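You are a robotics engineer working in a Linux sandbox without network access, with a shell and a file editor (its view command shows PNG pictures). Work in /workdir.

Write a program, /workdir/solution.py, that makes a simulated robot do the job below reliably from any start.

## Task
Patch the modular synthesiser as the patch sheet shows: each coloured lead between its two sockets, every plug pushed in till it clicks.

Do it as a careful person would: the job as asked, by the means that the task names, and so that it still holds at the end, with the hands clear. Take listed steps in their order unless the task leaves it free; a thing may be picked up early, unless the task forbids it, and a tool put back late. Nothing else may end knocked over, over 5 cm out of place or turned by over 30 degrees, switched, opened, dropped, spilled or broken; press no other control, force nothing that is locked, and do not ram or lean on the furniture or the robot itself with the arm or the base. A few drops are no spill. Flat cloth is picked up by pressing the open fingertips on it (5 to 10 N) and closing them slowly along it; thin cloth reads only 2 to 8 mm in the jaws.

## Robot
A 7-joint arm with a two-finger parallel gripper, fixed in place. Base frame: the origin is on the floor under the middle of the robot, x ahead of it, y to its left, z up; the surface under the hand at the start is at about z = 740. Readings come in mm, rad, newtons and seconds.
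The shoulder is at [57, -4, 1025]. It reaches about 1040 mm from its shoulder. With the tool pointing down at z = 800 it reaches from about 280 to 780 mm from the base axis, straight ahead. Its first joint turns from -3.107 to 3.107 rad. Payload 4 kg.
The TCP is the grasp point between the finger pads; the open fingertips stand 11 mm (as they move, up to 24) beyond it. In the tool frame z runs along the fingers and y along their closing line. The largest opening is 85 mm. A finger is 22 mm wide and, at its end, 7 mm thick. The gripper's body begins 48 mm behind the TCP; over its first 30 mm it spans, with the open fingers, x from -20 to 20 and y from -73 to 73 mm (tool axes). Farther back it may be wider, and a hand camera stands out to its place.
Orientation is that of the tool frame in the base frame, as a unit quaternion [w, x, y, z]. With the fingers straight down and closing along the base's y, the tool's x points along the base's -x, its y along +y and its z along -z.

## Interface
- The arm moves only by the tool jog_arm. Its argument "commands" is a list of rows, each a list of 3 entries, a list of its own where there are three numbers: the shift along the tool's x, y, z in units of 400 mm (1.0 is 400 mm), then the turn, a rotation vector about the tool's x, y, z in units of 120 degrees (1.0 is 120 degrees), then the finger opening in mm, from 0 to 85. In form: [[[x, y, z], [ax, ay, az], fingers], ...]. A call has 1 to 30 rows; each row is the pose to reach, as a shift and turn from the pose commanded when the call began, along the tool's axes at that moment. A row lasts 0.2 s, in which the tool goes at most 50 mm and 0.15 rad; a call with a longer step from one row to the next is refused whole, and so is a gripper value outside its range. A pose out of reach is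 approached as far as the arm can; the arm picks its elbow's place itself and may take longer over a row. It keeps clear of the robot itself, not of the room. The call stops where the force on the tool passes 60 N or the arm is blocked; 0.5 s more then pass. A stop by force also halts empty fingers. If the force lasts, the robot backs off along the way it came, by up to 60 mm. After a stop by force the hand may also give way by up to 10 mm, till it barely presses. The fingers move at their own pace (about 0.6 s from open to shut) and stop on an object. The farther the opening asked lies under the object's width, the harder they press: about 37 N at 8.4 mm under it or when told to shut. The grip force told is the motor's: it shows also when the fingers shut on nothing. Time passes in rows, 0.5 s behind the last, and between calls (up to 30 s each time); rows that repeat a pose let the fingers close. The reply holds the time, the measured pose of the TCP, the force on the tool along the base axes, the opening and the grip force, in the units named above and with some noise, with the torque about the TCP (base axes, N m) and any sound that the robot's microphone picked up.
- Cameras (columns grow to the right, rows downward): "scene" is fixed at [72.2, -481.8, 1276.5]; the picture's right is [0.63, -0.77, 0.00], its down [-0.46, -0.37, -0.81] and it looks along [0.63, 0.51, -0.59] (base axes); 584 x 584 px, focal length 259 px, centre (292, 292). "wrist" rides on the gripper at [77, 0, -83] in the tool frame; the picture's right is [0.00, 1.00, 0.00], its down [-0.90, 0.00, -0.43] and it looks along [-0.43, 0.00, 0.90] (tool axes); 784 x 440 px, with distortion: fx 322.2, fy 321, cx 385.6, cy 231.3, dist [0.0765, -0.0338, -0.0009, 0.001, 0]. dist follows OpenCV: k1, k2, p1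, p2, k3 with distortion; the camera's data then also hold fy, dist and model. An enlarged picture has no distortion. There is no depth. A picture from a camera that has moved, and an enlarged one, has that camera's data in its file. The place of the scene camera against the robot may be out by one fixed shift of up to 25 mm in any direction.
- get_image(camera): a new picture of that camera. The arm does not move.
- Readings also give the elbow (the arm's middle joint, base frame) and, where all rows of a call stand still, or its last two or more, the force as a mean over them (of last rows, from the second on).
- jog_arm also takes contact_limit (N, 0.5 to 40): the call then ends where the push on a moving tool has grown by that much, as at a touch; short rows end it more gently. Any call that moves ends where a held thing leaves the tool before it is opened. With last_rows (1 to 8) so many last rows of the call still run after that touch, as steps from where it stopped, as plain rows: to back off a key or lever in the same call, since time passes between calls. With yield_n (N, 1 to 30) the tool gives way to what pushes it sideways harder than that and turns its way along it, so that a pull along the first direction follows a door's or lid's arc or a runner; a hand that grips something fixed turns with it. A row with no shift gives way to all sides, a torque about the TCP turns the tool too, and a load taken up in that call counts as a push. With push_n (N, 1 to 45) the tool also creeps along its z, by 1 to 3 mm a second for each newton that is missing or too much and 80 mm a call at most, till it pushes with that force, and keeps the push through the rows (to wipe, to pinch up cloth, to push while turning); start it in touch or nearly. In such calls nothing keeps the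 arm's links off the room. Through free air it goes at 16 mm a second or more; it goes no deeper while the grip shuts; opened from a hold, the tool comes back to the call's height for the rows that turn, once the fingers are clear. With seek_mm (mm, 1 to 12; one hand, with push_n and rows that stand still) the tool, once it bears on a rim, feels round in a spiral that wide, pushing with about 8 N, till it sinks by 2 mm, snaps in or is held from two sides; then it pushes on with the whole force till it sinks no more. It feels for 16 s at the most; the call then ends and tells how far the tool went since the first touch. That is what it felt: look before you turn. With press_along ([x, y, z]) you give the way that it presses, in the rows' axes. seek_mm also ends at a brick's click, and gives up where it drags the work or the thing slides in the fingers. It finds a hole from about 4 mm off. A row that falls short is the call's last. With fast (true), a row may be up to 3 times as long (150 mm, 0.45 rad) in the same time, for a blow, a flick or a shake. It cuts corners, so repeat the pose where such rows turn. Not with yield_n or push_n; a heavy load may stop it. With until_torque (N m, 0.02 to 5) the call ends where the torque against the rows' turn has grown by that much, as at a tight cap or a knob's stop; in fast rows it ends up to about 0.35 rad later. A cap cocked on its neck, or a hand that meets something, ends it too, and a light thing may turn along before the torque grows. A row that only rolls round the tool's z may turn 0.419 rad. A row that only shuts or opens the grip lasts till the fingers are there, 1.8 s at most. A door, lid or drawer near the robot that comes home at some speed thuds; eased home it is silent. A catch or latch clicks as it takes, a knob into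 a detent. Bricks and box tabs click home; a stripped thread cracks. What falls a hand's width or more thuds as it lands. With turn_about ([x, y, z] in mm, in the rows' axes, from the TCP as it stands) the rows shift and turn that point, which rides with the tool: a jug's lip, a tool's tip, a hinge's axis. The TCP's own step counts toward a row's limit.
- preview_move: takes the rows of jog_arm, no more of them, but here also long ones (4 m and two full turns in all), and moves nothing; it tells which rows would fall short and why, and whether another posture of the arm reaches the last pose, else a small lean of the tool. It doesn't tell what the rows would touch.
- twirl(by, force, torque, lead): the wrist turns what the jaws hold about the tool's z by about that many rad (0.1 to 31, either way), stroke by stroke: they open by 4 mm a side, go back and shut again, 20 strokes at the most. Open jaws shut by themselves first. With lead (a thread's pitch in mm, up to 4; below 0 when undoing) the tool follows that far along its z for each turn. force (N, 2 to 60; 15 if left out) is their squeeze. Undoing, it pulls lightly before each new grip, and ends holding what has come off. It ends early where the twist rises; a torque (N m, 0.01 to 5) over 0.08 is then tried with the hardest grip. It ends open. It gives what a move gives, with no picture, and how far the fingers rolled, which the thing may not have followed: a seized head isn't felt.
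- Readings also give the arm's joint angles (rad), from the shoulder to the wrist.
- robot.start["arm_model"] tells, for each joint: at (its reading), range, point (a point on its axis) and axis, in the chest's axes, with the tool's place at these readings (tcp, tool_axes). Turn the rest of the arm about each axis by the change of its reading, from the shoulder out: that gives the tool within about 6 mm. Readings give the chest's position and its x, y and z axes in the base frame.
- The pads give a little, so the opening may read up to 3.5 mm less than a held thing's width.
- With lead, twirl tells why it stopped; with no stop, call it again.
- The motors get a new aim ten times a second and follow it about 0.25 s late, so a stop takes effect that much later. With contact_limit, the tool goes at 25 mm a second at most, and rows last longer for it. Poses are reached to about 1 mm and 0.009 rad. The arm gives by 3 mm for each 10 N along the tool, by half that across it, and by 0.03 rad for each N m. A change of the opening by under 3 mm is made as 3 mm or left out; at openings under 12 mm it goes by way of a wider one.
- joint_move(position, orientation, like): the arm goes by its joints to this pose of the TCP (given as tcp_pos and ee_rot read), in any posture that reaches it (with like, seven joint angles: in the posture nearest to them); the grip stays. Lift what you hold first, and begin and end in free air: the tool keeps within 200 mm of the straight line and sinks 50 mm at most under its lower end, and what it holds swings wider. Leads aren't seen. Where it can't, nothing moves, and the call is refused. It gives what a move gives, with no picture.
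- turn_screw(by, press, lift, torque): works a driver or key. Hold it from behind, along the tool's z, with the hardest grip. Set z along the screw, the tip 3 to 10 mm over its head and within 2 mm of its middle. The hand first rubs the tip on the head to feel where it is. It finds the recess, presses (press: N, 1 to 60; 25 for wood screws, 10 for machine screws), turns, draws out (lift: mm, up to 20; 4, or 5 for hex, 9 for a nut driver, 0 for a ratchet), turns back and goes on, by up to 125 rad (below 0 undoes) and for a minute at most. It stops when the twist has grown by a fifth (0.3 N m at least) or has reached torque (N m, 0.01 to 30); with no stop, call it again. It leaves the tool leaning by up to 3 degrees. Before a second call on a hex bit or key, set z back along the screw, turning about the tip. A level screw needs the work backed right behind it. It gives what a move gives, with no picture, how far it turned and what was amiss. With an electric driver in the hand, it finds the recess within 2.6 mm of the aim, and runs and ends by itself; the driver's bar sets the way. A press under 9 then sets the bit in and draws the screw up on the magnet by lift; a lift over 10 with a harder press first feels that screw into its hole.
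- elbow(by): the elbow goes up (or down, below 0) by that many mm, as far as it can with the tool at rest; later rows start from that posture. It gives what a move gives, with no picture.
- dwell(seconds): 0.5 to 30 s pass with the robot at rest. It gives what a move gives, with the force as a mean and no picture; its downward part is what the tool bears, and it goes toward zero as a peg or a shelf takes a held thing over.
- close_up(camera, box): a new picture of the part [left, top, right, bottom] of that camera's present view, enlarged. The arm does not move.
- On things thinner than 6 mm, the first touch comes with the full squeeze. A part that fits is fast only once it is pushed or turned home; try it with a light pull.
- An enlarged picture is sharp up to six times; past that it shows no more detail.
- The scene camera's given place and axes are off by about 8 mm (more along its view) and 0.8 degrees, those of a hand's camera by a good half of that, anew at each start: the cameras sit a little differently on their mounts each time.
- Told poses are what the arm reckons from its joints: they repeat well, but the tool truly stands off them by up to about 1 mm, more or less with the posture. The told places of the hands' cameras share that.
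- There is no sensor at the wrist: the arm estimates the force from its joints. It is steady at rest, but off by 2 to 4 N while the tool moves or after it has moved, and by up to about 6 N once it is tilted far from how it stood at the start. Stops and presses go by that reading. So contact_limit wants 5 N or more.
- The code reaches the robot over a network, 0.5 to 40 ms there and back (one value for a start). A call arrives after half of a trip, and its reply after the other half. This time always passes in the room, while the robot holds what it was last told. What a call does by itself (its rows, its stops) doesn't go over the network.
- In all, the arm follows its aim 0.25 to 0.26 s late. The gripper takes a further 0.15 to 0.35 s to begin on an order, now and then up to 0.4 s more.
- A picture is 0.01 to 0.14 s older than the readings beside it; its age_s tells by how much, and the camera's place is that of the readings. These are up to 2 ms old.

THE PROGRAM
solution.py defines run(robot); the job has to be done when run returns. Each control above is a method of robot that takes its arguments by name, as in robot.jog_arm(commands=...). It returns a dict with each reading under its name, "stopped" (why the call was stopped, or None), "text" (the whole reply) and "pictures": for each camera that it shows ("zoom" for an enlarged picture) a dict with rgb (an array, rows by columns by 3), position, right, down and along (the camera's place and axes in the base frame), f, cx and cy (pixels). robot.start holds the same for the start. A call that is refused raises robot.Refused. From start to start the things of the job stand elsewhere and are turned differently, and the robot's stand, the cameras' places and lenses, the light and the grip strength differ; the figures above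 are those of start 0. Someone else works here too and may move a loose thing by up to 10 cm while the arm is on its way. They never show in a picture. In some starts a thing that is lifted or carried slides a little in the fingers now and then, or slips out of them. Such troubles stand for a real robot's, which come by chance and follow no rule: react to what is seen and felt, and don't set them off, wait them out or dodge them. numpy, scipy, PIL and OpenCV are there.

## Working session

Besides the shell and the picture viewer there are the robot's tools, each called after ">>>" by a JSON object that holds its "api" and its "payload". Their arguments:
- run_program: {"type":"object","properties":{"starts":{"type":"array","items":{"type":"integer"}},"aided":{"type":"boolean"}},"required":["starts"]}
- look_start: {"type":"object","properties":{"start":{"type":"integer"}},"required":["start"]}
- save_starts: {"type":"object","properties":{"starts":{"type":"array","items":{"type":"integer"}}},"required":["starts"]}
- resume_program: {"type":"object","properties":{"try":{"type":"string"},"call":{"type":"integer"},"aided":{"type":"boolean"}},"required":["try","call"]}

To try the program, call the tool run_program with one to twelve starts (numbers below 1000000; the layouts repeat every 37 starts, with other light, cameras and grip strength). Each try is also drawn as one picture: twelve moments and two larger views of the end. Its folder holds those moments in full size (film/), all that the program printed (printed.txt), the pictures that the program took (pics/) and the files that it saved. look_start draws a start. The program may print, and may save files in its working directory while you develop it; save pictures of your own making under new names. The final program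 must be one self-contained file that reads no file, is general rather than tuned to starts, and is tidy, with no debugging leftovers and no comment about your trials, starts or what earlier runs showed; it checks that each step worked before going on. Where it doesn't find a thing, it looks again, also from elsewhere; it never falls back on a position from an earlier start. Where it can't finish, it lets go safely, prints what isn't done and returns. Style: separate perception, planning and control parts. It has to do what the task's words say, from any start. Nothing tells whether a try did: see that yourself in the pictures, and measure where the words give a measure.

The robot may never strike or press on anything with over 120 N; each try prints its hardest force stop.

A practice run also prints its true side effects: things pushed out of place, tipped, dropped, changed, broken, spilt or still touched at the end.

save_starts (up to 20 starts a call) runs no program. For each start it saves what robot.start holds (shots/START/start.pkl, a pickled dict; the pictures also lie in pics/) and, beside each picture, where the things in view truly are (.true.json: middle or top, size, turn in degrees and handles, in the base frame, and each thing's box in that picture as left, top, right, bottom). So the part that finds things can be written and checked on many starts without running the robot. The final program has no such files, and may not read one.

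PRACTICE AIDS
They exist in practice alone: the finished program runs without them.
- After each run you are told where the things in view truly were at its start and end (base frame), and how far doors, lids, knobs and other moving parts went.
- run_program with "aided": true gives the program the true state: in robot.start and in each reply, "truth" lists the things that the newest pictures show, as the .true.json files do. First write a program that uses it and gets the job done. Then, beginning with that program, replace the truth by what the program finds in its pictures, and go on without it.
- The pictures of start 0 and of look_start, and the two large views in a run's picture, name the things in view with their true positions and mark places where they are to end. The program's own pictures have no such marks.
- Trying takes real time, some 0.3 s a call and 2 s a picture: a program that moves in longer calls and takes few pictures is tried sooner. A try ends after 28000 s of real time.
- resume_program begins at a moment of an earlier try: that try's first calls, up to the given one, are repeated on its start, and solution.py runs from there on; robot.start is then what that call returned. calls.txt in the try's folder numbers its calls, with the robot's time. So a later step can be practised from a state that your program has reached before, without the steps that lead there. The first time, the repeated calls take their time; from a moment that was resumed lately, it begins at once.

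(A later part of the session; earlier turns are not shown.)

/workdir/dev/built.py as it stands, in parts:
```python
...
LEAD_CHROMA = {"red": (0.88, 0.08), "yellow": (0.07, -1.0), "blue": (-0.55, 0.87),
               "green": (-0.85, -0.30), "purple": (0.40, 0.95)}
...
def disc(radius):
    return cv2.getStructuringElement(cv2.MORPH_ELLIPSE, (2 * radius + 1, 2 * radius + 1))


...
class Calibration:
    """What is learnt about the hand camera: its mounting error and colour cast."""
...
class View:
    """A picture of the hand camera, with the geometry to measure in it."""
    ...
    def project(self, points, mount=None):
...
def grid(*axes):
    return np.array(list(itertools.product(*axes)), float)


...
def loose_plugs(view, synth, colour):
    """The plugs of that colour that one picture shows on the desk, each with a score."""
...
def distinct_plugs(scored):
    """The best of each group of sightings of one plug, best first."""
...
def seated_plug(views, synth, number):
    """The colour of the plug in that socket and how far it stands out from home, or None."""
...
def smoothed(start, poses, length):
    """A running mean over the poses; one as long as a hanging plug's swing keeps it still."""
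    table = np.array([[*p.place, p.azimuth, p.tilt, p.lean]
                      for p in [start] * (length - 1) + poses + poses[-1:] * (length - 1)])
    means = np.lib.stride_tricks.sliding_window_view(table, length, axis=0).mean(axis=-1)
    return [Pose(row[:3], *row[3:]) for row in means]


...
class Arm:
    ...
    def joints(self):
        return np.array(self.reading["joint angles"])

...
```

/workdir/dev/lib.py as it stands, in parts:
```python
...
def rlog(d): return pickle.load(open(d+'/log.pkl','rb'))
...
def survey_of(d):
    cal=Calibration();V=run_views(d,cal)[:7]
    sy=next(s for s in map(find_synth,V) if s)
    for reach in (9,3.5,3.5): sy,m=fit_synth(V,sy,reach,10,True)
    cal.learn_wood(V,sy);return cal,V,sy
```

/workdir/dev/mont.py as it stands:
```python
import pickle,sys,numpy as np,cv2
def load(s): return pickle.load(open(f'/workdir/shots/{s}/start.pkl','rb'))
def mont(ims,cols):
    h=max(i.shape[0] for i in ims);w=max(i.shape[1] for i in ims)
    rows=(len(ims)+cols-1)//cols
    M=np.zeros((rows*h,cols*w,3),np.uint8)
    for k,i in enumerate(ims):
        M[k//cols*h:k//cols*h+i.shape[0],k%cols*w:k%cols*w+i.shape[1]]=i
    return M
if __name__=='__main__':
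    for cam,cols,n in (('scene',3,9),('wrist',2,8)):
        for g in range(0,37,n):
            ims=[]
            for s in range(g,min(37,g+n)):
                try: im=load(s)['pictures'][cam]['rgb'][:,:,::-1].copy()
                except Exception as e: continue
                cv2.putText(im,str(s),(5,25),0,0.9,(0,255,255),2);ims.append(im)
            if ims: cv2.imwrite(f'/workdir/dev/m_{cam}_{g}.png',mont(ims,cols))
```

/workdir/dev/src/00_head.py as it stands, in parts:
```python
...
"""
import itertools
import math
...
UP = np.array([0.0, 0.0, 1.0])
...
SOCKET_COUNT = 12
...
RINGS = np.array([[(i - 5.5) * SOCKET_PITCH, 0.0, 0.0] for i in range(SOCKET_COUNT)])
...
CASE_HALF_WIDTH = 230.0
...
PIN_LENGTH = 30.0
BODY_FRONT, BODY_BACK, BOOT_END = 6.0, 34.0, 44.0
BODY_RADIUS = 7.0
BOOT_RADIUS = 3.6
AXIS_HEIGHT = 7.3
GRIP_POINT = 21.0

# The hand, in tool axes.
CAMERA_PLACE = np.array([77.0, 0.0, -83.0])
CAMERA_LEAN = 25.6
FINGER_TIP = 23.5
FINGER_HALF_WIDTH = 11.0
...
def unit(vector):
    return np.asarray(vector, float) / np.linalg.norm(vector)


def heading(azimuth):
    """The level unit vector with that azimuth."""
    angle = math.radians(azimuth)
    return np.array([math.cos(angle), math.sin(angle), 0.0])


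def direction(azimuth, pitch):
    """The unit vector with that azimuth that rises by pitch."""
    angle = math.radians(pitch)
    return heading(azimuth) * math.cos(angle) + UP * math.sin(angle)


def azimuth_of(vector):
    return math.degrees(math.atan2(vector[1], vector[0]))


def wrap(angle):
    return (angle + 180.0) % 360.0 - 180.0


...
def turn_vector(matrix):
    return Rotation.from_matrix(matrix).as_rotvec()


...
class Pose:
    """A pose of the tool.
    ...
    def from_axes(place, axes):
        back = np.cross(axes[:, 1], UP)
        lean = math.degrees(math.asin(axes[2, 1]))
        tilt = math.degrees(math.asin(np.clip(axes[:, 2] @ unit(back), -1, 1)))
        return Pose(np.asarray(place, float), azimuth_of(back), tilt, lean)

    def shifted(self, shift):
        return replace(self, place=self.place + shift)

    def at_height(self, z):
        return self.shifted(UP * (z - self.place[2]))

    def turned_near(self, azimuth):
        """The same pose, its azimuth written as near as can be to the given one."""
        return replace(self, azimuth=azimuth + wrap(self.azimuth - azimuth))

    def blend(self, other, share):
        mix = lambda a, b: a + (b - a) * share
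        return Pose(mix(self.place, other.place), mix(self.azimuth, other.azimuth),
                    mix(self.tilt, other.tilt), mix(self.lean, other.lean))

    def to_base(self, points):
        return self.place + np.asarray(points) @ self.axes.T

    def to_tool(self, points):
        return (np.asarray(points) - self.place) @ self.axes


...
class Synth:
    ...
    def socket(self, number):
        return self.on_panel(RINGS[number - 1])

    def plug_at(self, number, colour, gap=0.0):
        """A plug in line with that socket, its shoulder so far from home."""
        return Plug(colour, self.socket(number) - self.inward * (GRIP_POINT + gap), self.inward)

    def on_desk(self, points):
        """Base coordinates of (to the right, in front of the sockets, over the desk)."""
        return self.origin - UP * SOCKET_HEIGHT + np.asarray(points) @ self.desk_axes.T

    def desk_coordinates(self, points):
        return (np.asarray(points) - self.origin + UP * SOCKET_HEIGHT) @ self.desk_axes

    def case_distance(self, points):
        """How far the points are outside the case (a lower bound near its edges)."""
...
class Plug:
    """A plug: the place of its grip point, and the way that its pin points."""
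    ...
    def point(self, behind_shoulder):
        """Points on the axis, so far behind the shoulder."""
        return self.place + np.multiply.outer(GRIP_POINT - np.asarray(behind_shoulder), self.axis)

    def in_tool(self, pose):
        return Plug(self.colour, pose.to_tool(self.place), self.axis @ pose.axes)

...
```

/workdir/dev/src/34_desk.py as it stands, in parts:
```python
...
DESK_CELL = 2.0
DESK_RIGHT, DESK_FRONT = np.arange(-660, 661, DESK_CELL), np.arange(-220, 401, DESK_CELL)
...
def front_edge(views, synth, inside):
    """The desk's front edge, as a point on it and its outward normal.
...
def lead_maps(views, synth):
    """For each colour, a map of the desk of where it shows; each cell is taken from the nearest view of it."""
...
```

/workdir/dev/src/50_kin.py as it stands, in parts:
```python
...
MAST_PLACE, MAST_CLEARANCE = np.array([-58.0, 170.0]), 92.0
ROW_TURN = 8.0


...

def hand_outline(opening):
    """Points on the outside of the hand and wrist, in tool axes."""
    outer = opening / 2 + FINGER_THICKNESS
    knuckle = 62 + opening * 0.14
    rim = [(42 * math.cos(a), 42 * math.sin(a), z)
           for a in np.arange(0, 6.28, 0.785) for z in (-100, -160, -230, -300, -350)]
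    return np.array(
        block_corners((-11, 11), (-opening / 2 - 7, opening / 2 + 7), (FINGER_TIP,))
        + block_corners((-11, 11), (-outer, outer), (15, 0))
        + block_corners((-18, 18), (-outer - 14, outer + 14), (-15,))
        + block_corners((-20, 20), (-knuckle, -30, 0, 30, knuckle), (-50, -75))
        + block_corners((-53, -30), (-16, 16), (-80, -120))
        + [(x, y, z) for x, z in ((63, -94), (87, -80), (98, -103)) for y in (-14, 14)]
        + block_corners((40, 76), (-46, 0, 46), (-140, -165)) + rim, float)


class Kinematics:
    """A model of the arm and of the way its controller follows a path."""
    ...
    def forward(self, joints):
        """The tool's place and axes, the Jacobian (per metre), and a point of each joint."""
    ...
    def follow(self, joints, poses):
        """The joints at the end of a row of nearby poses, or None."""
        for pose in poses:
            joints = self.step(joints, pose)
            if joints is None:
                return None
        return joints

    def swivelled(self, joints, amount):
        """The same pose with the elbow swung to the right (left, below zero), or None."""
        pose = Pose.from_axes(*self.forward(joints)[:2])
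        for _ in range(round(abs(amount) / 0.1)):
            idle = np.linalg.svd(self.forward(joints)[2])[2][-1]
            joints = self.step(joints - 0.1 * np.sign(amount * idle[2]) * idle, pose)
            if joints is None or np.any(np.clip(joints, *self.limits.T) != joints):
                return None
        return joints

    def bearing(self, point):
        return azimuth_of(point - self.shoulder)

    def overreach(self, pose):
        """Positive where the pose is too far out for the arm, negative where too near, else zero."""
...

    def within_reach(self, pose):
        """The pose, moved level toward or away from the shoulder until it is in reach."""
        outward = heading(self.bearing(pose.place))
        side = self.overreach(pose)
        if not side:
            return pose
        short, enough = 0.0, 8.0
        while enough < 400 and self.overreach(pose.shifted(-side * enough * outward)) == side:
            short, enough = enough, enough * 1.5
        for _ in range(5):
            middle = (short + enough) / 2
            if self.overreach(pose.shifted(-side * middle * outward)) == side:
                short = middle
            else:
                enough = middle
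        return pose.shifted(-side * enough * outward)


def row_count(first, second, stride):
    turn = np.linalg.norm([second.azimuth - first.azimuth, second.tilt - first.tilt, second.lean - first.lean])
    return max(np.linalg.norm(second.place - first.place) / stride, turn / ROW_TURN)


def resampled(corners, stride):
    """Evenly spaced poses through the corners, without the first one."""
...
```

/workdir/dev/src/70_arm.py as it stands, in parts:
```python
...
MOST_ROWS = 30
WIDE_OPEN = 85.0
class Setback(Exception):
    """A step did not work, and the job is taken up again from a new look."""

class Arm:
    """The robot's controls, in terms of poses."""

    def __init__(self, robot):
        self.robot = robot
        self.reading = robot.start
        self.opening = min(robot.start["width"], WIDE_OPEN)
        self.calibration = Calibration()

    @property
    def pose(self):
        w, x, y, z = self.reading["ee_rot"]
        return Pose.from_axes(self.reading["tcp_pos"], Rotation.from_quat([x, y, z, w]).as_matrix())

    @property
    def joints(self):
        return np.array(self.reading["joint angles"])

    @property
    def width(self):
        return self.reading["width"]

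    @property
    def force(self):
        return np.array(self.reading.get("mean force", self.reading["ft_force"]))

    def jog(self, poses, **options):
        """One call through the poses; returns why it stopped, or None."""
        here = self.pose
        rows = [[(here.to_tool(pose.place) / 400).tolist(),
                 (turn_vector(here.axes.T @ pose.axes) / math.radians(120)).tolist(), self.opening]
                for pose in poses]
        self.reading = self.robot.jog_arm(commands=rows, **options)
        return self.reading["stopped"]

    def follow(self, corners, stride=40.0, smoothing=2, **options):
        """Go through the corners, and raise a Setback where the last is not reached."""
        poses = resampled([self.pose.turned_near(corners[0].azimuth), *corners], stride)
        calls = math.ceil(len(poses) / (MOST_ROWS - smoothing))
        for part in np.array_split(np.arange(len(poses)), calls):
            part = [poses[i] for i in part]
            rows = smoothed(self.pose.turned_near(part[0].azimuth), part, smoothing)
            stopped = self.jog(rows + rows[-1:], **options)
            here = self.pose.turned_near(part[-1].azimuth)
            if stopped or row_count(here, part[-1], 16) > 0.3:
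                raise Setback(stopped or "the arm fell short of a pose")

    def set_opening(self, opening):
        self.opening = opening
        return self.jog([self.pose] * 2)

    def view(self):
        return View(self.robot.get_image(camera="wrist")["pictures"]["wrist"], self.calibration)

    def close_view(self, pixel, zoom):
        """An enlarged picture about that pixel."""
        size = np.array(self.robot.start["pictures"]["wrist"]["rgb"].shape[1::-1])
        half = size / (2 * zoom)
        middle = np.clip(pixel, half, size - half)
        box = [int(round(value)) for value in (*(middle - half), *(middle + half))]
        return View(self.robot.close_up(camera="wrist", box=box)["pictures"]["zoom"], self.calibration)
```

View /workdir/dev/o.png

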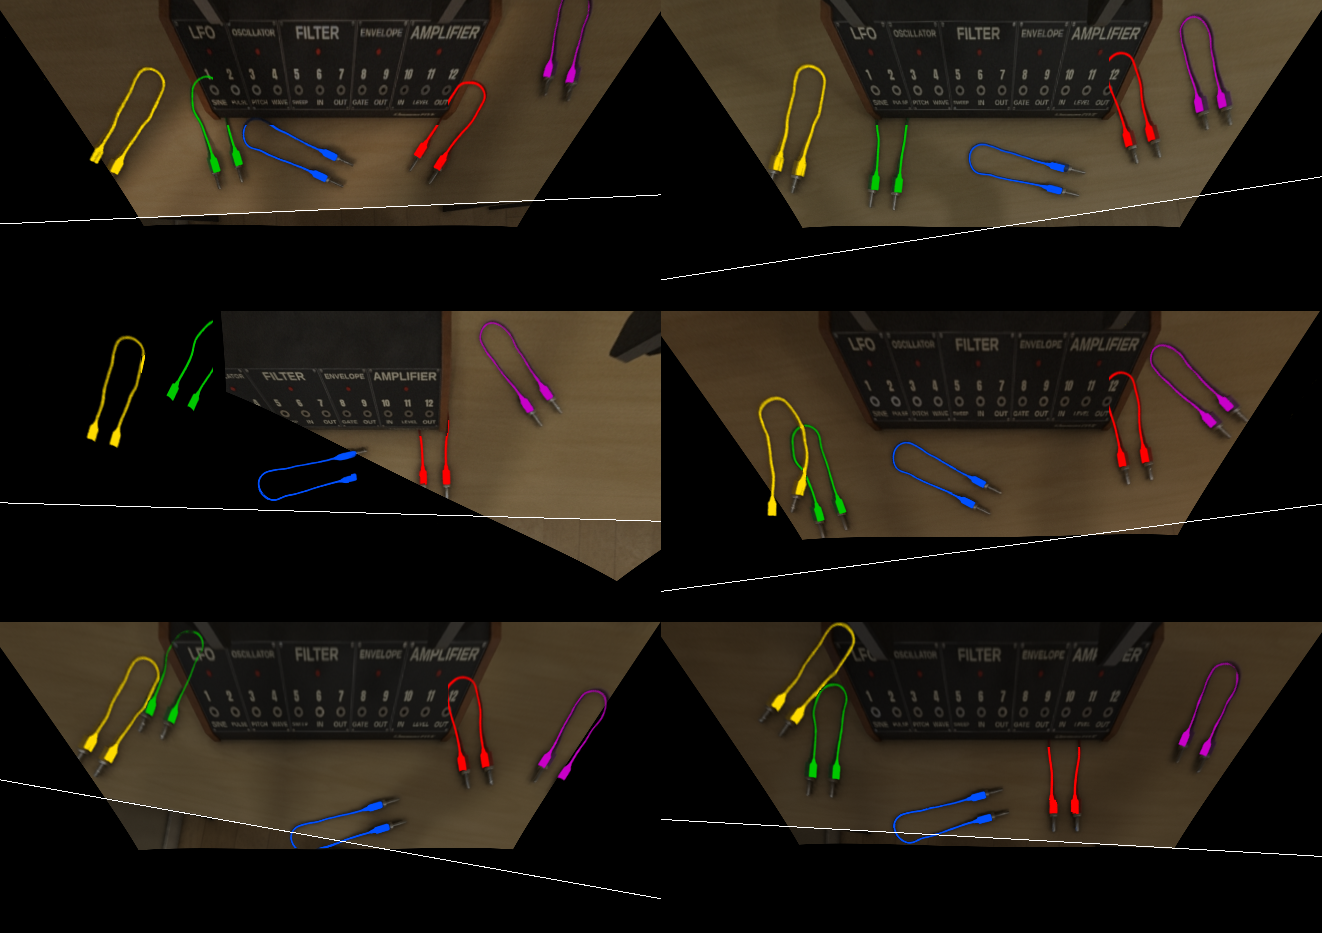

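```bash
cd /workdir/dev; sed -i '/^    print(best)$/d' src/34_desk.py
cat > src/40_scene.py <<'E'


# =============================================================================
# Perception: the whole scene
# =============================================================================

@dataclass(frozen=True)
class Scene:
    """What a round of looks has shown."""
    synth: Synth
    edge: tuple
    seated: dict
    loose: dict
    maps: dict

    @staticmethod
    def seen_in(views, synth, edge=None):
        seated = {number: seated_plug(views, synth, number) for number in range(1, SOCKET_COUNT + 1)}
        seated = {number: plug for number, plug in seated.items() if plug}
        loose = {}
        for colour in LEAD_CHROMA:
            plugs = distinct_plugs([found for view in views for found in loose_plugs(view, synth, colour)])
            loose[colour] = plugs[:max(0, 2 - [plug[0] for plug in seated.values()].count(colour))]
        if edge is None:
            inside = [plug.place for plugs in loose.values() for plug in plugs]
            edge = front_edge(views, synth, np.array([synth.on_desk((0, 100, 0)), *inside]))
        return Scene(synth, edge, seated, loose, lead_maps(views, synth))

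    def edge_margin(self, points):
        """How far the points lie inside the desk's front edge."""
        return (self.edge[0] - np.asarray(points)) @ self.edge[1]

    def covered(self, points, colours):
        """For each point, how far leads of those colours lie there."""
        right, front, _ = self.synth.desk_coordinates(points).T
        rows = np.clip((front - DESK_FRONT[0]) / DESK_CELL + 0.5, 0, len(DESK_FRONT) - 1).astype(int)
        columns = np.clip((right - DESK_RIGHT[0]) / DESK_CELL + 0.5, 0, len(DESK_RIGHT) - 1).astype(int)
        return sum((self.maps[colour][rows, columns] for colour in colours), np.zeros(len(rows)))

    def plug_distance(self, points, ignored):
        """The least level distance from the points to the axis of a loose plug."""
        stations = np.linspace(-PIN_LENGTH, BOOT_END, 20)
        axes = [plug.point(stations) for plugs in self.loose.values() for plug in plugs
                if not any(plug is other for other in ignored)]
        if not axes:
            return math.inf
        return np.linalg.norm((np.vstack(axes)[:, None] - points)[..., :2], axis=-1).min()

    def lies_under(self, colour, other):
        """Whether the other lead crosses over this one, which then shows in two pieces there."""
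        masks = [(self.maps[name] > 0.4).astype(np.uint8) for name in (colour, other)]
        meetings = cv2.dilate(cv2.dilate(masks[0], disc(2)) & cv2.dilate(masks[1], disc(2)), disc(4))
        count, labels = cv2.connectedComponents(meetings)
        pieces = np.zeros(2)
        for label in range(1, count):
            pieces += [cv2.connectedComponents(mask * (labels == label))[0] for mask in masks]
        return pieces[0] > pieces[1]
E
python - <<'E'
s=open('src/50_kin.py').read()
a=s.index('    def swivelled'); b=s.index('    def bearing')
s=s[:a]+'''    def postures(self, pose):
        """The joint angles in which the arm reaches the pose from upright, turning its wrist either way."""
        bearing = self.bearing(pose.place)
        turn = wrap(pose.azimuth - bearing)
        found = []
        for roll in (turn + 180, turn - 180):
            if abs(roll) < 240 and not self.overreach(pose):
                upright = np.radians([bearing, 22, 0, 85, 0, 73, np.clip(roll, -150, 150)])
                start = Pose.from_axes(*self.forward(upright)[:2])
                found.append(self.follow(upright, resampled([start, pose.turned_near(start.azimuth)], 60)))
        return [joints for joints in found if joints is not None]

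'''+s[b:]
s=s.replace('''    def within_reach(self, pose):''','''    def leaning_out(self, pose):
        """The pose with the fingers pointing outward, the more the farther it is from the shoulder."""
        angle = np.interp(np.linalg.norm((pose.place - self.shoulder)[:2]), (330, 630), (0, 32))
        turn = math.radians(pose.azimuth - self.bearing(pose.place))
        return replace(pose, tilt=angle * math.cos(turn), lean=-angle * math.sin(turn))

    def within_reach(self, pose):''')
s=s.replace('''def row_count(first''','''def clears_things(pose, opening, synth, margin=3.0):
    """Whether the hand keeps clear of the desk, the case and the things behind it."""
    points = pose.to_base(hand_outline(opening))
    _, front, height = synth.desk_coordinates(points).T
    return (synth.case_distance(points).min() > margin and height.min() > min(margin, 0) - 0.5
            and np.all((front > BACKGROUND_FRONT) | (height > BACKGROUND_HEIGHT)))


def row_count(first''')
s=s.replace('''ROW_TURN = 8.0
''','''BACKGROUND_FRONT, BACKGROUND_HEIGHT = -250.0, 320.0
ROW_TURN = 8.0
''')
s=s.replace('''def hand_outline(opening):''','''@functools.lru_cache(maxsize=None)
def hand_outline(opening):''')
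open('src/50_kin.py','w').write(s)
h=open('src/00_head.py').read()
h=h.replace('import itertools','import functools\nimport itertools')
h=h.replace('''BOOT_RADIUS = 3.6
''','''BOOT_RADIUS = 3.6
PLUG_WIDTH = 15.0
''').replace('''GRIP_POINT = 21.0
''','''GRIP_POINT = 21.0
CORD_LENGTH = {"red": 350.0, "yellow": 410.0, "blue": 350.0, "green": 350.0, "purple": 350.0}
''')
open('src/00_head.py','w').write(h)
E
cat > src/55_paths.py <<'E'


# =============================================================================
# Planning: poses and paths
# =============================================================================

GRASP_OPENING = 24.0
LOOK_HEIGHTS = (70.0, 30.0)
TRAVEL_HEIGHT = 215.0
CARRY_HEIGHT = 150.0
STANDOFF = PIN_LENGTH + 32.0

# A free plug hangs so far behind the held one, and its tip so much lower than the cord is long.
HANG_BEHIND, HANG_EXTRA = 90.0, 30.0
LANE_FRONT = 100.0


def viewpoint(target, azimuth, tilt, distance):
    """The pose in which the camera has the target in the middle of its picture."""
    pose = Pose(np.zeros(3), azimuth, tilt)
    return pose.shifted(target - direction(azimuth, tilt + CAMERA_LEAN - 95) * distance - pose.to_base(CAMERA_PLACE))


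def reachable_viewpoint(kinematics, desk_z, target, azimuth, tilt, distance):
    """A pose near that viewpoint that the arm reaches, and its postures."""
    changes = grid((0, -12, 12, -25, 25, -45), (0, -10, 10, -20))
    for more_azimuth, more_tilt in sorted(changes, key=lambda change: np.abs(change).sum()):
        pose = viewpoint(target, azimuth + more_azimuth, tilt + more_tilt, distance)
        pose = kinematics.within_reach(pose.at_height(max(pose.place[2], desk_z + TRAVEL_HEIGHT)))
        postures = kinematics.postures(pose)
        if postures:
            return pose, postures
    return None, []


def grasp_pose(plug, tilt, flipped, desk_z):
    """The pose with the fingertips astride a plug on the desk.

    The camera is on the cord's side (flipped: on the pin's), and the fingers tilt away from it.
    """
    pose = Pose(np.zeros(3), plug.azimuth + 180 * flipped, tilt + (-plug.pitch if flipped else plug.pitch))
    lowest = max(desk_z + 1.3, plug.place[2] - 8)
    tips = plug.point(17.5) * (1, 1, 0) + UP * (lowest + FINGER_HALF_WIDTH * abs(math.sin(math.radians(pose.tilt))))
    return pose.shifted(tips - pose.to_base((0, 0, FINGER_TIP)))


def holding(grip, goal):
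    """The pose that brings a plug, held as the grip says in tool axes, to the goal."""
    x, _, z = grip.axis
    if x < 0:
        pose = Pose(np.zeros(3), goal.azimuth, math.degrees(math.atan2(z, -x)) + goal.pitch)
    else:
        pose = Pose(np.zeros(3), goal.azimuth + 180, math.degrees(math.atan2(-z, x)) - goal.pitch)
    return pose.shifted(goal.place - pose.to_base(grip.place))


def overhead(kinematics, pose, desk_z):
    """A pose above that one, from which the arm may go elsewhere by its joints."""
    return kinematics.within_reach(kinematics.leaning_out(pose.at_height(desk_z + TRAVEL_HEIGHT)))


def descent(kinematics, grasp):
    """The poses from which a plug is looked at on the way down to it."""
    return [kinematics.within_reach(grasp.shifted(UP * height)) for height in LOOK_HEIGHTS]


@dataclass(frozen=True)
class Move:
    """One plug's way to a socket, or to a better place on the desk.

    With a park, the whole lead is lifted and its other plug, the twin, is laid down there.
    """
    plug: Plug
    tilt: float
    flipped: bool
    goal: Plug
    socket: int = None
    twin: Plug = None
    park: np.ndarray = None
    turn: float = 0.0
    posture: np.ndarray = None

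    def grasp(self, desk_z):
        return grasp_pose(self.plug, self.tilt, self.flipped, desk_z)

    def stages(self, scene, kinematics, start, grip):
        """The corners of the path from just over the grasp, in stages: (corners, whether the cord may catch)."""
        desk_z = scene.synth.desk_z
        end = holding(grip, self.goal).turned_near(start.azimuth + self.turn)
        if self.socket is None:
            height = desk_z + 60
            if scene.synth.case_distance(np.linspace(start.place, end.place, 12) * (1, 1, 0) + UP * desk_z).min() < 80:
                height = desk_z + CARRY_HEIGHT + FINGER_TIP
            return [([kinematics.within_reach(pose.at_height(height)) for pose in (start, end)] + [end], True)]
        height = desk_z + CARRY_HEIGHT + FINGER_TIP
        over_start = kinematics.within_reach(kinematics.leaning_out(start.at_height(height)))
        over_end = kinematics.within_reach(end.at_height(height))
        if self.park is None:
            return [([over_start, over_end, end], True)]

        def aloft(spot, clearance):
            place = spot * (1, 1, 0) + heading(end.azimuth) * HANG_BEHIND
            place[2] = desk_z + clearance + CORD_LENGTH[self.plug.colour] + HANG_EXTRA + FINGER_TIP
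            return kinematics.within_reach(kinematics.leaning_out(Pose(place, end.azimuth)))

        spots = hanging_route(scene, self.twin.point(BOOT_END), self.park)
        touch = aloft(self.park, 0)
        laying = [touch.blend(over_end, share).at_height(touch.place[2] + (height - touch.place[2]) * share ** 1.5)
                  for share in np.linspace(0, 1, 7)]
        return [([over_start, aloft(spots[0], 45)], True),
                ([aloft(spot, 45) for spot in spots[1:]], False), (laying, False), ([end], True)]


def hanging_route(scene, first, last):
    """The places over which a hanging plug goes, in front of the case rather than over it."""
    synth = scene.synth
    line = np.linspace(first, last, 30) * (1, 1, 0) + UP * synth.desk_z
    if synth.case_distance(line[5:]).min() > 45:
        return [first, last]
    right = synth.desk_coordinates(first)[0]
    return [first, synth.on_desk((np.clip(right, -CASE_HALF_WIDTH - 60, CASE_HALF_WIDTH + 60), LANE_FRONT, 0)), last]


def fine_path(kinematics, start, corners, stride):
    """Evenly spaced poses from the start through the corners, all within reach."""
    return [kinematics.within_reach(pose) for pose in resampled([start, *corners], stride)]


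def rehearsed(move, scene, kinematics):
    """The move with a posture and a way of turning in which the arm gets through it, or None."""
    synth = scene.synth
    grasp = move.grasp(synth.desk_z)
    grip = move.plug.in_tool(grasp)
    entry = overhead(kinematics, grasp, synth.desk_z)
    shortest = wrap(move.goal.azimuth - move.plug.azimuth)
    turns = [shortest] + ([shortest - math.copysign(360, shortest)] if move.socket else [])
    for turn, posture in itertools.product(turns, kinematics.postures(entry)):
        trial = replace(move, turn=turn, posture=posture)
        corners = [*descent(kinematics, grasp), grasp]
        corners += [pose for stage, _ in trial.stages(scene, kinematics, grasp, grip) for pose in stage]
        path = fine_path(kinematics, entry, corners, 40)
        if move.socket:
            path += resampled([path[-1], path[-1].shifted(synth.inward * STANDOFF)], 40)
        if (kinematics.follow(posture, path) is not None
                and all(clears_things(pose, PLUG_WIDTH, synth, 1.0) for pose in path)):
            return trial
    return None
E
cat > src/60_choice.py <<'E'


# =============================================================================
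# Planning: which plug goes where next
# =============================================================================

INSERTING_TILTS = (18.0, 22.0, 14.0, 27.0)
SHIFTING_TILTS = (0.0, 14.0, -14.0, 26.0, -26.0, -38.0, 38.0)

# Places beside a plug, as (behind the shoulder, aside): under the fingers, and the room that a laid plug wants.
FINGER_PRINT = grid(np.arange(6, 37, 2), (-25, -22, -19, -16, -13, -10, 10, 13, 16, 19, 22, 25))
PLUG_ROOM = grid(np.arange(-40, 71, 4), np.arange(-36, 37, 4))


def beside(plug, pattern):
    return plug.point(pattern[:, 0]) + heading(plug.azimuth + 90) * pattern[:, 1:]


def lying_plug(colour, spot, azimuth, desk_z):
    return Plug(colour, spot * (1, 1, 0) + UP * (desk_z + AXIS_HEIGHT), heading(azimuth))


class Planner:
    """Chooses the next move in a scene. Costs are in no unit; 1 is a small drawback."""

    def __init__(self, scene, patch, kinematics, failures):
        self.scene, self.synth = scene, scene.synth
        self.patch = patch
        self.kinematics = kinematics
        self.failures = failures

    def free_sockets(self, colour):
        return [number for number in self.patch[colour] if number not in self.scene.seated]

    def others(self, colour):
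        return [other for other in LEAD_CHROMA if other != colour]

    def can_grasp(self, plug, tilt, flipped=False, margin=5.0):
        pose = grasp_pose(plug, tilt, flipped, self.synth.desk_z)
        above = pose.shifted(UP * LOOK_HEIGHTS[-1])
        return (not self.kinematics.overreach(pose) and not self.kinematics.overreach(above)
                and clears_things(pose, GRASP_OPENING, self.synth, margin))

    def can_insert(self, colour, number, tilt):
        plug = lying_plug(colour, np.zeros(3), 0, 0)
        grip = plug.in_tool(grasp_pose(plug, tilt, False, 0))
        return not any(self.kinematics.overreach(holding(grip, self.synth.plug_at(number, colour, gap)))
                       for gap in (-12, STANDOFF))

    def inserting_tilts(self, colour, number):
        return [tilt for tilt in INSERTING_TILTS if self.can_insert(colour, number, tilt)]

    def grasp_cost(self, plug):
        """For what lies under the fingers, and for earlier failures with this plug."""
        points = beside(plug, FINGER_PRINT)
        crowding = max(0.0, BODY_RADIUS + 1 - self.scene.plug_distance(points, [plug]))
        failures = sum(np.linalg.norm(place - plug.place) < 20 for place in self.failures)
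        return 0.5 * crowding + 30 * self.scene.covered(points, self.others(plug.colour)).mean() + 5 * failures

    def resting_cost(self, plug, number):
        """For a plug that is to be laid there and picked up again for that socket."""
        scene = self.scene
        ends = plug.point([-PIN_LENGTH, BOOT_END])
        edge, case = scene.edge_margin(ends).min(), self.synth.case_distance(ends).min()
        if edge < 30 or case < 35:
            return math.inf
        tilts = self.inserting_tilts(plug.colour, number)
        strays = [lying_plug(plug.colour, plug.place + shift, plug.azimuth + turn, self.synth.desk_z)
                  for shift, turn in zip(25 * np.array([heading(a) for a in (0, 90, 180, 270)]), (20, -20, -20, 20))]
        awkward = sum(not any(self.can_grasp(stray, tilt) for tilt in tilts) for stray in strays)
        neighbours = scene.plug_distance(plug.point([-20, 5, 30]), scene.loose[plug.colour])
        return (max(0.0, 75 - edge) / 10 + max(0.0, 65 - case) / 15 + 1.5 * awkward + max(0.0, 60 - neighbours) / 10
                + 40 * scene.covered(beside(plug, PLUG_ROOM), self.others(plug.colour)).mean())

    def parks(self, colour, first, second):
        """Places for the tip of the twin while the first plug goes to its socket, with their costs."""
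        synth, length = self.synth, CORD_LENGTH[colour]
        right = RINGS[first - 1, 0]
        anchor = synth.on_desk((right, LANE_FRONT, 0))
        for side, short, front in grid((1, -1), (30, 60, 90, 120, 150), (45, 70, 95, 120, 150, 180)):
            if math.hypot(length - short, front - 60) > length - 25:
                continue
            tip = synth.on_desk((right + side * (length - short), front, 0))
            away = unit(tip - anchor)
            plug = lying_plug(colour, tip - away * (PIN_LENGTH + GRIP_POINT), azimuth_of(away), synth.desk_z)
            crossing = side * (second - first) < 0
            cost = self.resting_cost(plug, second) + 3.0 * crossing + 0.7 * (side < 0) + abs(short - 60) / 90
            if cost < math.inf:
                yield cost, tip

    def lead_cost(self, colour):
        """For lifting a lead from under others, and for burying loose leads under its loop."""
        waiting = [other for other in self.others(colour) if self.scene.loose[other]]
        first, second = RINGS[np.array(self.patch[colour]) - 1, 0]
        loop = self.synth.on_desk(grid(np.arange(first - 30, second + 31, 3), np.arange(30, 180, 3), (0,)))
        buried = min(self.scene.covered(loop, waiting).sum() / 40, 3.0)
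        return buried + 8.0 * sum(self.scene.lies_under(colour, other) for other in waiting)

    def inserting_moves(self, colour):
        """The moves of a plug of this lead straight to a socket, with their costs."""
        plugs, sockets = self.scene.loose[colour], self.free_sockets(colour)
        for first, second in itertools.islice(itertools.permutations(sockets + [None], 2), None):
            if first is None or (second is None) != (len(sockets) == 1):
                continue
            parks = sorted(self.parks(colour, first, second), key=lambda park: park[0])[:4] if second else [(0, None)]
            goal = self.synth.plug_at(first, colour, STANDOFF)
            for plug, twin in zip(plugs, plugs[::-1]):
                tilts = [tilt for tilt in self.inserting_tilts(colour, first) if self.can_grasp(plug, tilt)]
                for (cost, park), (rank, tilt) in itertools.product(parks, enumerate(tilts[:2])):
                    yield cost + self.grasp_cost(plug) + 0.3 * rank, Move(plug, tilt, False, goal, first, twin, park)

    def shifting_moves(self, colour):
        """Short moves of a plug of this lead to where it can be picked up for a socket, with their costs."""
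        sockets = self.free_sockets(colour)
        anchors = [self.synth.socket(number) for number in self.patch[colour] if number not in sockets]
        for plug in self.scene.loose[colour]:
            grasps = [(tilt, flipped) for tilt in SHIFTING_TILTS for flipped in (False, True)
                      if self.can_grasp(plug, tilt, flipped)]
            goals = []
            for distance, way, turn in grid((50, 100, 150, 220), np.arange(0, 360, 30), (0, -45, 45, -90, 90)):
                goal = lying_plug(colour, plug.place + heading(way) * distance, plug.azimuth + turn, self.synth.desk_z)
                if grasps and all(np.linalg.norm(goal.point(BOOT_END) - anchor) < CORD_LENGTH[colour] - 60
                                  for anchor in anchors) and self.can_grasp(goal, INSERTING_TILTS[1]):
                    goals.append((distance / 60 + abs(turn) / 45, goal))
            goals = [(cost + self.resting_cost(goal, sockets[0]), goal)
                     for cost, goal in sorted(goals, key=lambda goal: goal[0])[:70]]
            for cost, goal in sorted(goals, key=lambda goal: goal[0])[:5]:
                usable = [grasp for grasp in grasps if cost < math.inf and self.can_grasp(goal, *grasp)]
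                for rank, (tilt, flipped) in enumerate(usable[:3]):
                    yield 4 + cost + self.grasp_cost(plug) + 0.3 * rank, Move(plug, tilt, flipped, goal)

    def first_possible(self, moves):
        """The cheapest of the moves that the arm gets through, with its cost."""
        best = (math.inf, None)
        for cost, move in sorted(moves, key=lambda option: option[0])[:16]:
            if cost >= best[0]:
                break
            move = rehearsed(move, self.scene, self.kinematics)
            if move:
                twisting = 0.0 if move.park is not None else max(0.0, abs(move.turn) - 150) / 40
                best = min(best, (cost + twisting, move), key=lambda option: option[0])
        return best

    def next_move(self):
        """The best move, or None. A lead that is begun is finished first."""
        options = []
        for colour in self.patch:
            if not self.free_sockets(colour) or not self.scene.loose[colour]:
                continue
            begun = len(self.free_sockets(colour)) == 1
            cost, move = self.first_possible(self.inserting_moves(colour))
            options.append((cost if move else 8.0) + (-12.0 if begun else self.lead_cost(colour)), colour, cost, move)
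        for _, colour, cost, move in sorted(options, key=lambda option: option[0]):
            if cost > 9:
                cost, move = min((cost, move), self.first_possible(self.shifting_moves(colour)),
                                 key=lambda option: option[0])
            if move:
                return move
        return None
E
python - <<'E'
s=open('/workdir/dev/src/60_choice.py').read()
s=s.replace("options.append((cost if move else 8.0) + (-12.0 if begun else self.lead_cost(colour)), colour, cost, move)","""rank = (cost if move else 4.0) + (-12.0 if begun else self.lead_cost(colour))
            options.append((rank, colour, cost, move))""")
s=s.replace('''        for first, second in itertools.islice(itertools.permutations(sockets + [None], 2), None):
            if first is None or (second is None) != (len(sockets) == 1):
                continue
            parks = sorted(self.parks(colour, first, second), key=lambda park: park[0])[:4] if second else [(0, None)]
''','''        for first, second in zip(sockets, sockets[::-1]):
            parks = [(0.0, None)]
            if first != second:
                parks = sorted(self.parks(colour, first, second), key=lambda park: park[0])[:4]
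''')
open('/workdir/dev/src/60_choice.py','w').write(s)
E
cat > t.py <<'E'
from lib import *
PATCH={'red': (1, 5), 'yellow': (2, 8), 'blue': (4, 6), 'green': (7, 10), 'purple': (9, 11)}
for d in sorted(glob.glob('/workdir/runs/007_*')):
    cal,V,sy=survey_of(d);t=time.time();K=Kinematics(rlog(d)[0][2])
    W=[V[1],V[3],V[6]] if '14' not in d else V[:5]
    sc=Scene.seen_in(W,sy);t1=time.time();print(d,sc.seated,sy.desk_coordinates(K.shoulder),[(a,b) for a in PATCH for b in PATCH if a!=b and sc.lies_under(a,b)])
    P=Planner(sc,PATCH,K,[])
    for c in PATCH:
        t2=time.time();cost,m=P.first_possible(P.inserting_moves(c))
        if m is None: cost,m=P.first_possible(P.shifting_moves(c))
        if m is None: print('  ',c,None);continue
        print('  ',c,round(P.lead_cost(c),1),round(cost,1),m.tilt,m.flipped,m.socket,sy.desk_coordinates(m.plug.place)[:2].round(),sy.desk_coordinates(m.park if m.socket else m.goal.place)[:2].round(),round(m.turn),m.posture.round(1),round(time.time()-t2,1))
E
python t.py
```

```text
/workdir/runs/007_start1 {} [137.7  534.13 284.01] []
   red 3.0 1.5 18.0 False 5 [220. 106.] [-344.  120.] 211 [ 0.5  0.3 -0.   1.9  0.   0.8 -0.4] 0.3
   yellow 3.0 3.7 18.0 False 2 [-424.  112.] [-512.   45.] 211 [ 1.7  0.7  0.   1.4 -0.   0.6 -1.5] 0.8
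   blue 0.0 1.0 18.0 False 4 [-1. 91.] [110.  95.] 116 [ 1.   0.3 -0.   1.8  0.   0.7  0.8] 0.3
   green 1.3 2.1 18.0 False 7 [-231.  111.] [338.  95.] 163 [ 1.5  0.4  0.   1.7  0.   0.6 -0.5] 0.3
   purple 1.5 5.7 0.0 False None [433. -74.] [365.  -0.] 0 [ 0.3  0.6 -0.   1.5 -0.   0.5  0.2] 0.7
/workdir/runs/007_start13 {} [ 17.53 409.83 283.74] []
   red 3.0 1.5 18.0 False 5 [317.  49.] [-344.  180.] 164 [-0.9  0.3 -0.   1.8  0.   0.7  1. ] 0.4
   yellow 3.0 2.8 18.0 False 8 [-379.  116.] [-326.   70.] 193 [ 0.8  0.3 -0.   1.8  0.   0.7 -1.2] 0.4
   blue 0.0 0.0 18.0 False 4 [135. 114.] [200.  95.] 106 [-0.5  0.1 -0.   2.   0.   1.   1.7] 0.4
   green 3.0 1.0 18.0 False 10 [-186.  150.] [-194.   95.] -173 [ 0.5  0.2 -0.   2.   0.   1.  -0.8] 0.4
   purple 3.0 3.0 18.0 False 11 [413.  -7.] [452.  45.] -189 [-0.9  0.4 -0.   1.7 -0.   0.5  1. ] 0.4
/workdir/runs/007_start14 {} [136.64 477.03 285.33] []
   red 2.8 0.7 14.0 False 5 [185. 111.] [-344.   95.] 179 [ 0.7  0.2 -0.   2.   0.   0.9  0.2] 0.3
   yellow None
   blue 0.0 0.7 18.0 False 6 [ 36. 115.] [-308.   95.] 79 [ 1.1  0.2 -0.   1.9  0.   0.9  1.5] 0.3
   green 3.0 5.7 0.0 False None [-315.  -55.] [-344.   40.] 0 [ 1.5  0.6  0.   1.4 -0.   0.5 -1.2] 0.6
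   purple 1.9 0.0 18.0 False 9 [390. -32.] [380.  45.] -211 [ 0.3  0.4 -0.   1.7 -0.   0.5  1.1] 0.4
/workdir/runs/007_start2 {} [135.78 582.4  283.85] [('green', 'yellow')]
   red 3.0 0.3 27.0 False 1 [306.  70.] [122.  95.] 170 [ 0.3  0.4 -0.   1.8 -0.   0.6  0.5] 0.3
   yellow 3.0 4.5 14.0 False 8 [-379.  132.] [-236.  180.] 196 [ 1.5  0.6  0.   1.4 -0.   0.5 -1.2] 0.4
   blue 0.0 0.0 18.0 False 4 [-46. 163.] [200.  95.] 118 [ 1.1  0.3 -0.   1.8  0.   0.8  0.7] 0.4
   green 8.0 1.1 18.0 False 7 [-301.  170.] [218. 120.] 160 [ 1.5  0.5  0.   1.7  0.   0.5 -0.5] 0.4
   purple 0.0 1.8 18.0 False 9 [433.  -0.] [410.  45.] -220 [ 0.2  0.6 -0.   1.6 -0.   0.5  1.2] 0.4
/workdir/runs/007_start24 {} [ 45.72 397.69 283.62] []
   red 0.1 0.3 18.0 False 1 [308.  58.] [62. 95.] 171 [-0.5  0.3 -0.   1.9  0.   0.8  0.8] 0.3
   yellow 1.6 1.4 18.0 False 8 [-436.   46.] [-236.   95.] 209 [ 1.1  0.5  0.   1.7  0.   0.5 -1.5] 0.4
   blue 0.0 5.8 14.0 True None [ 87. 149.] [ 96. 100.] -45 [-0.  -0.  -0.   2.2 -0.   1.  -1.1] 0.6
   green 2.1 1.0 14.0 False 10 [-315.  -29.] [-194.   95.] 199 [ 0.9  0.4  0.   1.7  0.   0.6 -1.1] 0.5
   purple 1.4 0.4 18.0 False 9 [426.  60.] [380. 180.] -147 [-0.7  0.4 -0.   1.8 -0.   0.7  0.3] 0.4
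/workdir/runs/007_start7 {} [  5.96 604.14 283.72] []
   red 2.6 1.7 18.0 False 5 [122. 149.] [-254.   95.] 180 [ 0.6  0.3 -0.   1.8  0.   0.7  0.3] 0.4
   yellow None
   blue 0.0 1.4 18.0 False 6 [-26. 129.] [-248.   95.] 76 [ 0.9  0.3 -0.   1.8  0.   0.7  1.7] 0.4
   green 3.0 0.7 18.0 False 10 [-310.   81.] [-164.   95.] 184 [ 1.4  0.5  0.   1.7  0.   0.5 -0.7] 0.7
   purple 3.0 6.7 0.0 False None [425.  37.] [350. 103.] 45 [ 0.2  0.7 -0.   1.4 -0.   0.6  0.3] 0.7
```

```bash
cd /workdir/dev; python - <<'E'
s=open('src/70_arm.py').read()
a=s.index('class Arm:')
s=s[:a]+'''class Arm:
    """The robot's controls, in terms of poses."""

    def __init__(self, robot):
        self.robot = robot
        self.reading = robot.start
        self.opening = min(robot.start["width"], WIDE_OPEN)
        self.calibration = Calibration()
        self.kinematics = Kinematics(robot.start)

    @property
    def pose(self):
        w, x, y, z = self.reading["ee_rot"]
        return Pose.from_axes(self.reading["tcp_pos"], Rotation.from_quat([x, y, z, w]).as_matrix())

    @property
    def joints(self):
        return np.array(self.reading["joint angles"])

    @property
    def width(self):
        return self.reading["width"]

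    @property
    def holds_plug(self):
        return self.opening == 0 and PLUG_WIDTH - 3.0 < self.width < PLUG_WIDTH + 1.8

    def call(self, control, **arguments):
        try:
            return getattr(self.robot, control)(**arguments)
        except self.robot.Refused as refusal:
            raise Setback(f"{control} was refused: {refusal}") from refusal

    def jog(self, poses, **options):
        """One call through the poses; returns why it stopped, or None."""
        here = self.pose
        rows = [[(here.to_tool(pose.place) / 400).tolist(),
                 (turn_vector(here.axes.T @ pose.axes) / math.radians(120)).tolist(), self.opening]
                for pose in poses]
        self.reading = self.call("jog_arm", commands=rows, **options)
        return self.reading["stopped"]

    def follow(self, corners, stride=35.0, smoothing=2, **options):
        """Go through the corners, and raise a Setback where the last is not reached."""
        poses = fine_path(self.kinematics, self.pose.turned_near(corners[0].azimuth), corners, stride)
        for part in np.array_split(np.arange(len(poses)), math.ceil(len(poses) / (MOST_ROWS - smoothing))):
            part = [poses[i] for i in part]
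            rows = smoothed(self.pose.turned_near(part[0].azimuth), part, smoothing)
            stopped = self.jog(rows + rows[-1:], **options)
            if stopped or row_count(self.pose.turned_near(part[-1].azimuth), part[-1], 16) > 0.4:
                raise Setback(stopped or "the arm fell short of a pose")

    def creep(self, corners, limit):
        """Go slowly through the corners, stopping at a push of that size."""
        self.follow(corners, stride=25.0, smoothing=1, contact_limit=limit)

    def swing_to(self, pose, joints):
        """Go by the joints to the pose, in that posture."""
        x, y, z, w = Rotation.from_matrix(pose.axes).as_quat()
        self.reading = self.call("joint_move", position=pose.place.tolist(), orientation=[w, x, y, z],
                                 like=joints.tolist())
        if self.reading["stopped"]:
            raise Setback(self.reading["stopped"])

    def set_opening(self, opening):
        if opening != self.opening:
            self.opening = opening
            self.jog([self.pose] * 2)

    def press(self, way, force):
        """Push the tool that way, feeling for a hole; returns whether a click was heard."""
        self.jog([self.pose] * 10, push_n=force, seek_mm=4, press_along=(way @ self.pose.axes).tolist())
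        sounds = " ".join(line for line in self.reading["text"].splitlines() if line.startswith("heard"))
        return "snap" in sounds or "click" in sounds

    def view(self):
        return View(self.call("get_image", camera="wrist")["pictures"]["wrist"], self.calibration)

    def close_view(self, point, zoom):
        """An enlarged picture about that point."""
        start = View(self.robot.start["pictures"]["wrist"], self.calibration)
        at_start = Pose.from_axes(self.kinematics.tool_place, self.kinematics.tool_axes)
        pixel = start.project(at_start.to_base(self.pose.to_tool(point)))
        half = start.size / (2 * zoom)
        middle = np.clip(pixel, half, start.size - half)
        box = [int(round(value)) for value in (*(middle - half), *(middle + half))]
        return View(self.call("close_up", camera="wrist", box=box)["pictures"]["zoom"], self.calibration)
'''
open('src/70_arm.py','w').write(s)
E
python - <<'E'
import pickle
L=pickle.load(open('/workdir/runs/005_start0/log.pkl','rb'))
for n,r in L:
    if 'snap' in r.get('text',''): print(repr(r['text']),[k for k in r])
import sys;sys.path.insert(0,'/workdir/dev')
from lib import *
for s in (0,13,14):
    st=load(s);K=Kinematics(st);print(K.tool_place,st['tcp_pos'],K.rest,st['joint angles'])
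E
```

```text
[ 417.16   95.17 1110.6 ] [417.2, 95.3, 1110.9] [-0.68  0.41 -1.4   1.48  0.41  1.58  2.45] [-0.682, 0.412, -1.4, 1.48, 0.408, 1.585, 2.447]
[ 429.83 -332.53 1076.4 ] [430.0, -332.6, 1076.4] [-0.54  0.45  0.33  1.19 -0.14  1.52 -2.29] [-0.539, 0.456, 0.333, 1.187, -0.143, 1.522, -2.29]
[ 480.3  255.1 1068.4] [480.2, 255.2, 1068.4] [ 0.33  0.46 -0.35  1.21  0.16  1.49  2.47] [0.335, 0.464, -0.354, 1.213, 0.155, 1.489, 2.473]
```

```bash
cd /workdir; grep -h -B3 -A8 snap runs/005_start0/printed.txt | cut -c1-600 | head -30; python - <<'E'
import pickle
L=pickle.load(open('/workdir/runs/007_start1/log.pkl','rb'))
print(repr(L[1][2]['text'][:900]),list(L[1][2]))
E
```

```text
front t: 13.3 | tcp_pos: [600.2, 36.9, 860.0] | ft_force: [0.6, -1.2, -0.5] | moment: [0.07, 0.35, -0.11] | width: 14.9 | finger_force: 36.6 | joint angles: [-0.298, 1.086, -0.979, 1.087, 0.768, 1.566, 2.761]
front t: 14.8 | tcp_pos: [615.6, 38.7, 849.5] | ft_force: [0.4, -0.5, -2.3] | moment: [-0.01, 0.27, -0.08] | width: 14.9 | finger_force: 36.6 | joint angles: [-0.272, 1.121, -0.965, 1.023, 0.778, 1.571, 2.786]
in t: 15.9 | tcp_pos: [626.9, 41.2, 841.2] | ft_force: [-1.2, 0.7, -2.7] | moment: [0.12, 0.38, -0.01] | width: 14.9 | finger_force: 36.4 | joint angles: [-0.251, 1.147, -0.955, 0.972, 0.785, 1.576, 2.801]
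seek t: 21.1 | tcp_pos: [646.8, 44.9, 828.1] | ft_force: [-0.1, 0.3, -1.0] | mean force: [-7.74, -0.66, 3.17] | moment: [-0.05, 0.45, 0.02] | width: 14.9 | finger_force: 36.5 | joint angles: [-0.159, 1.232, -0.911, 0.757, 0.794, 1.689, 2.869] | the tool went since the first touch: [15.3, 3.1, -10.4] | heard: snap | stopped in row 10: it sank and bears again, or is held from two sides; the commanded pose is now the measured one
depth 32.25171224092461 [-2.23812032  1.33575936  0.35273158]
open t: 22.2 | tcp_pos: [646.8, 44.9, 828.2] | ft_force: [1.2, -0.2, -0.7] | mean force: [0.84, -0.05, -0.8] | moment: [-0.07, 0.4, -0.01] | width: 23.8 | finger_force: 0.0 | joint angles: [-0.159, 1.232, -0.911, 0.757, 0.794, 1.689, 2.869]
back t: 23.1 | tcp_pos: [663.5, 48.2, 885.6] | ft_force: [0.6, -0.3, -1.6] | moment: [-0.14, 0.29, -0.08] | width: 23.8 | finger_force: 0.0 | joint angles: [-0.079, 1.216, -0.894, 0.522, 0.785, 1.859, 2.965]
[{'name': 'blue synthesiser lead', 'centre': [508.0, 83.0, 762.0], 'corners': [[403.0, 82.0, 678.0], [623.0, 41.0, 821.0], [623.0, 41.0, 821.0], [403.0, 82.0, 678.0]], 'top_z': 830.0}, {'name': 'blue synthesiser plug', 'centre': [398.0, 81.0, 643.0], 'size': [15.0, 15.0, 74.0], 'yaw': -86.0, 'tilt': 9, 'foot_top_z': [605.0, 681.0]}, {'name': 'blue synthesiser plug', 'centre': [651.0, 46.0, 801.0], 'size': [15.0, 15.0, 74.0], 'yaw': 101.0, 'tilt': 55, 'foot_top_z': [773.0, 828.0]}]
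above t: 30.8 | tcp_pos: [418.1, 83.0, 846.5] | ft_force: [1.4, -0.2, -1.0] | moment: [-0.13, 0.37, 0.05] | width: 29.7 | finger_force: 0.1 | joint angles: [0.026, 0.686, -0.251, 1.682, 0.098, 1.171, -0.243]
pre t: 31.8 | tcp_pos: [418.7, 82.6, 778.5] | ft_force: [1.7, -0.1, -1.3] | moment: [0.03, 0.49, 0.0] | width: 29.7 | finger_force: 0.1 | joint angles: [0.038, 0.813, -0.23, 1.716, 0.122, 1.016, -0.237]
pre t: 32.5 | tcp_pos: [419.5, 81.9, 780.0] | ft_force: [1.0, -0.6, 0.8] | moment: [0.09, 0.39, -0.1] | width: 29.7 | finger_force: 0.0 | joint angles: [0.042, 0.806, -0.225, 1.719, 0.122, 1.012, -0.246]
down t: 33.5 | tcp_pos: [418.8, 83.3, 766.4] | ft_force: [0.2, -0.3, -1.6] | moment: [0.02, 0.35, 0.01] | width: 29.7 | finger_force: 0.0 | joint angles: [0.047, 0.833, -0.222, 1.723, 0.126, 0.984, -0.25]
"t: 3.0\ntcp_pos: [77.0, 598.9, 1023.6]\nee_rot: [0.035, -0.554, 0.831, 0.023]\nft_force: [-0.4, 0.3, 1.7]\nmoment: [-0.13, -0.02, 0.05]\nwidth: 85.3\nfinger_force: 0.1\njoint angles: [1.248, 0.777, -0.766, 0.953, 0.559, 1.508, 2.468]\nelbow: [159.1, 274.0, 1327.9]\njoints allow a turn about the tool's z of: [6.109, -0.698]\nchest position: [-0.1, -0.2, 1024.9]\nchest axes: [[1.0, 0.0, 0.0], [0.0, 1.0, 0.0], [0.0, 0.0, 1.0]]" ['stopped', 'text', 't', 'tcp_pos', 'ee_rot', 'ft_force', 'moment', 'width', 'finger_force', 'joint angles', 'elbow', "joints allow a turn about the tool's z of", 'chest position', 'chest axes', 'truth', 'pictures']
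```

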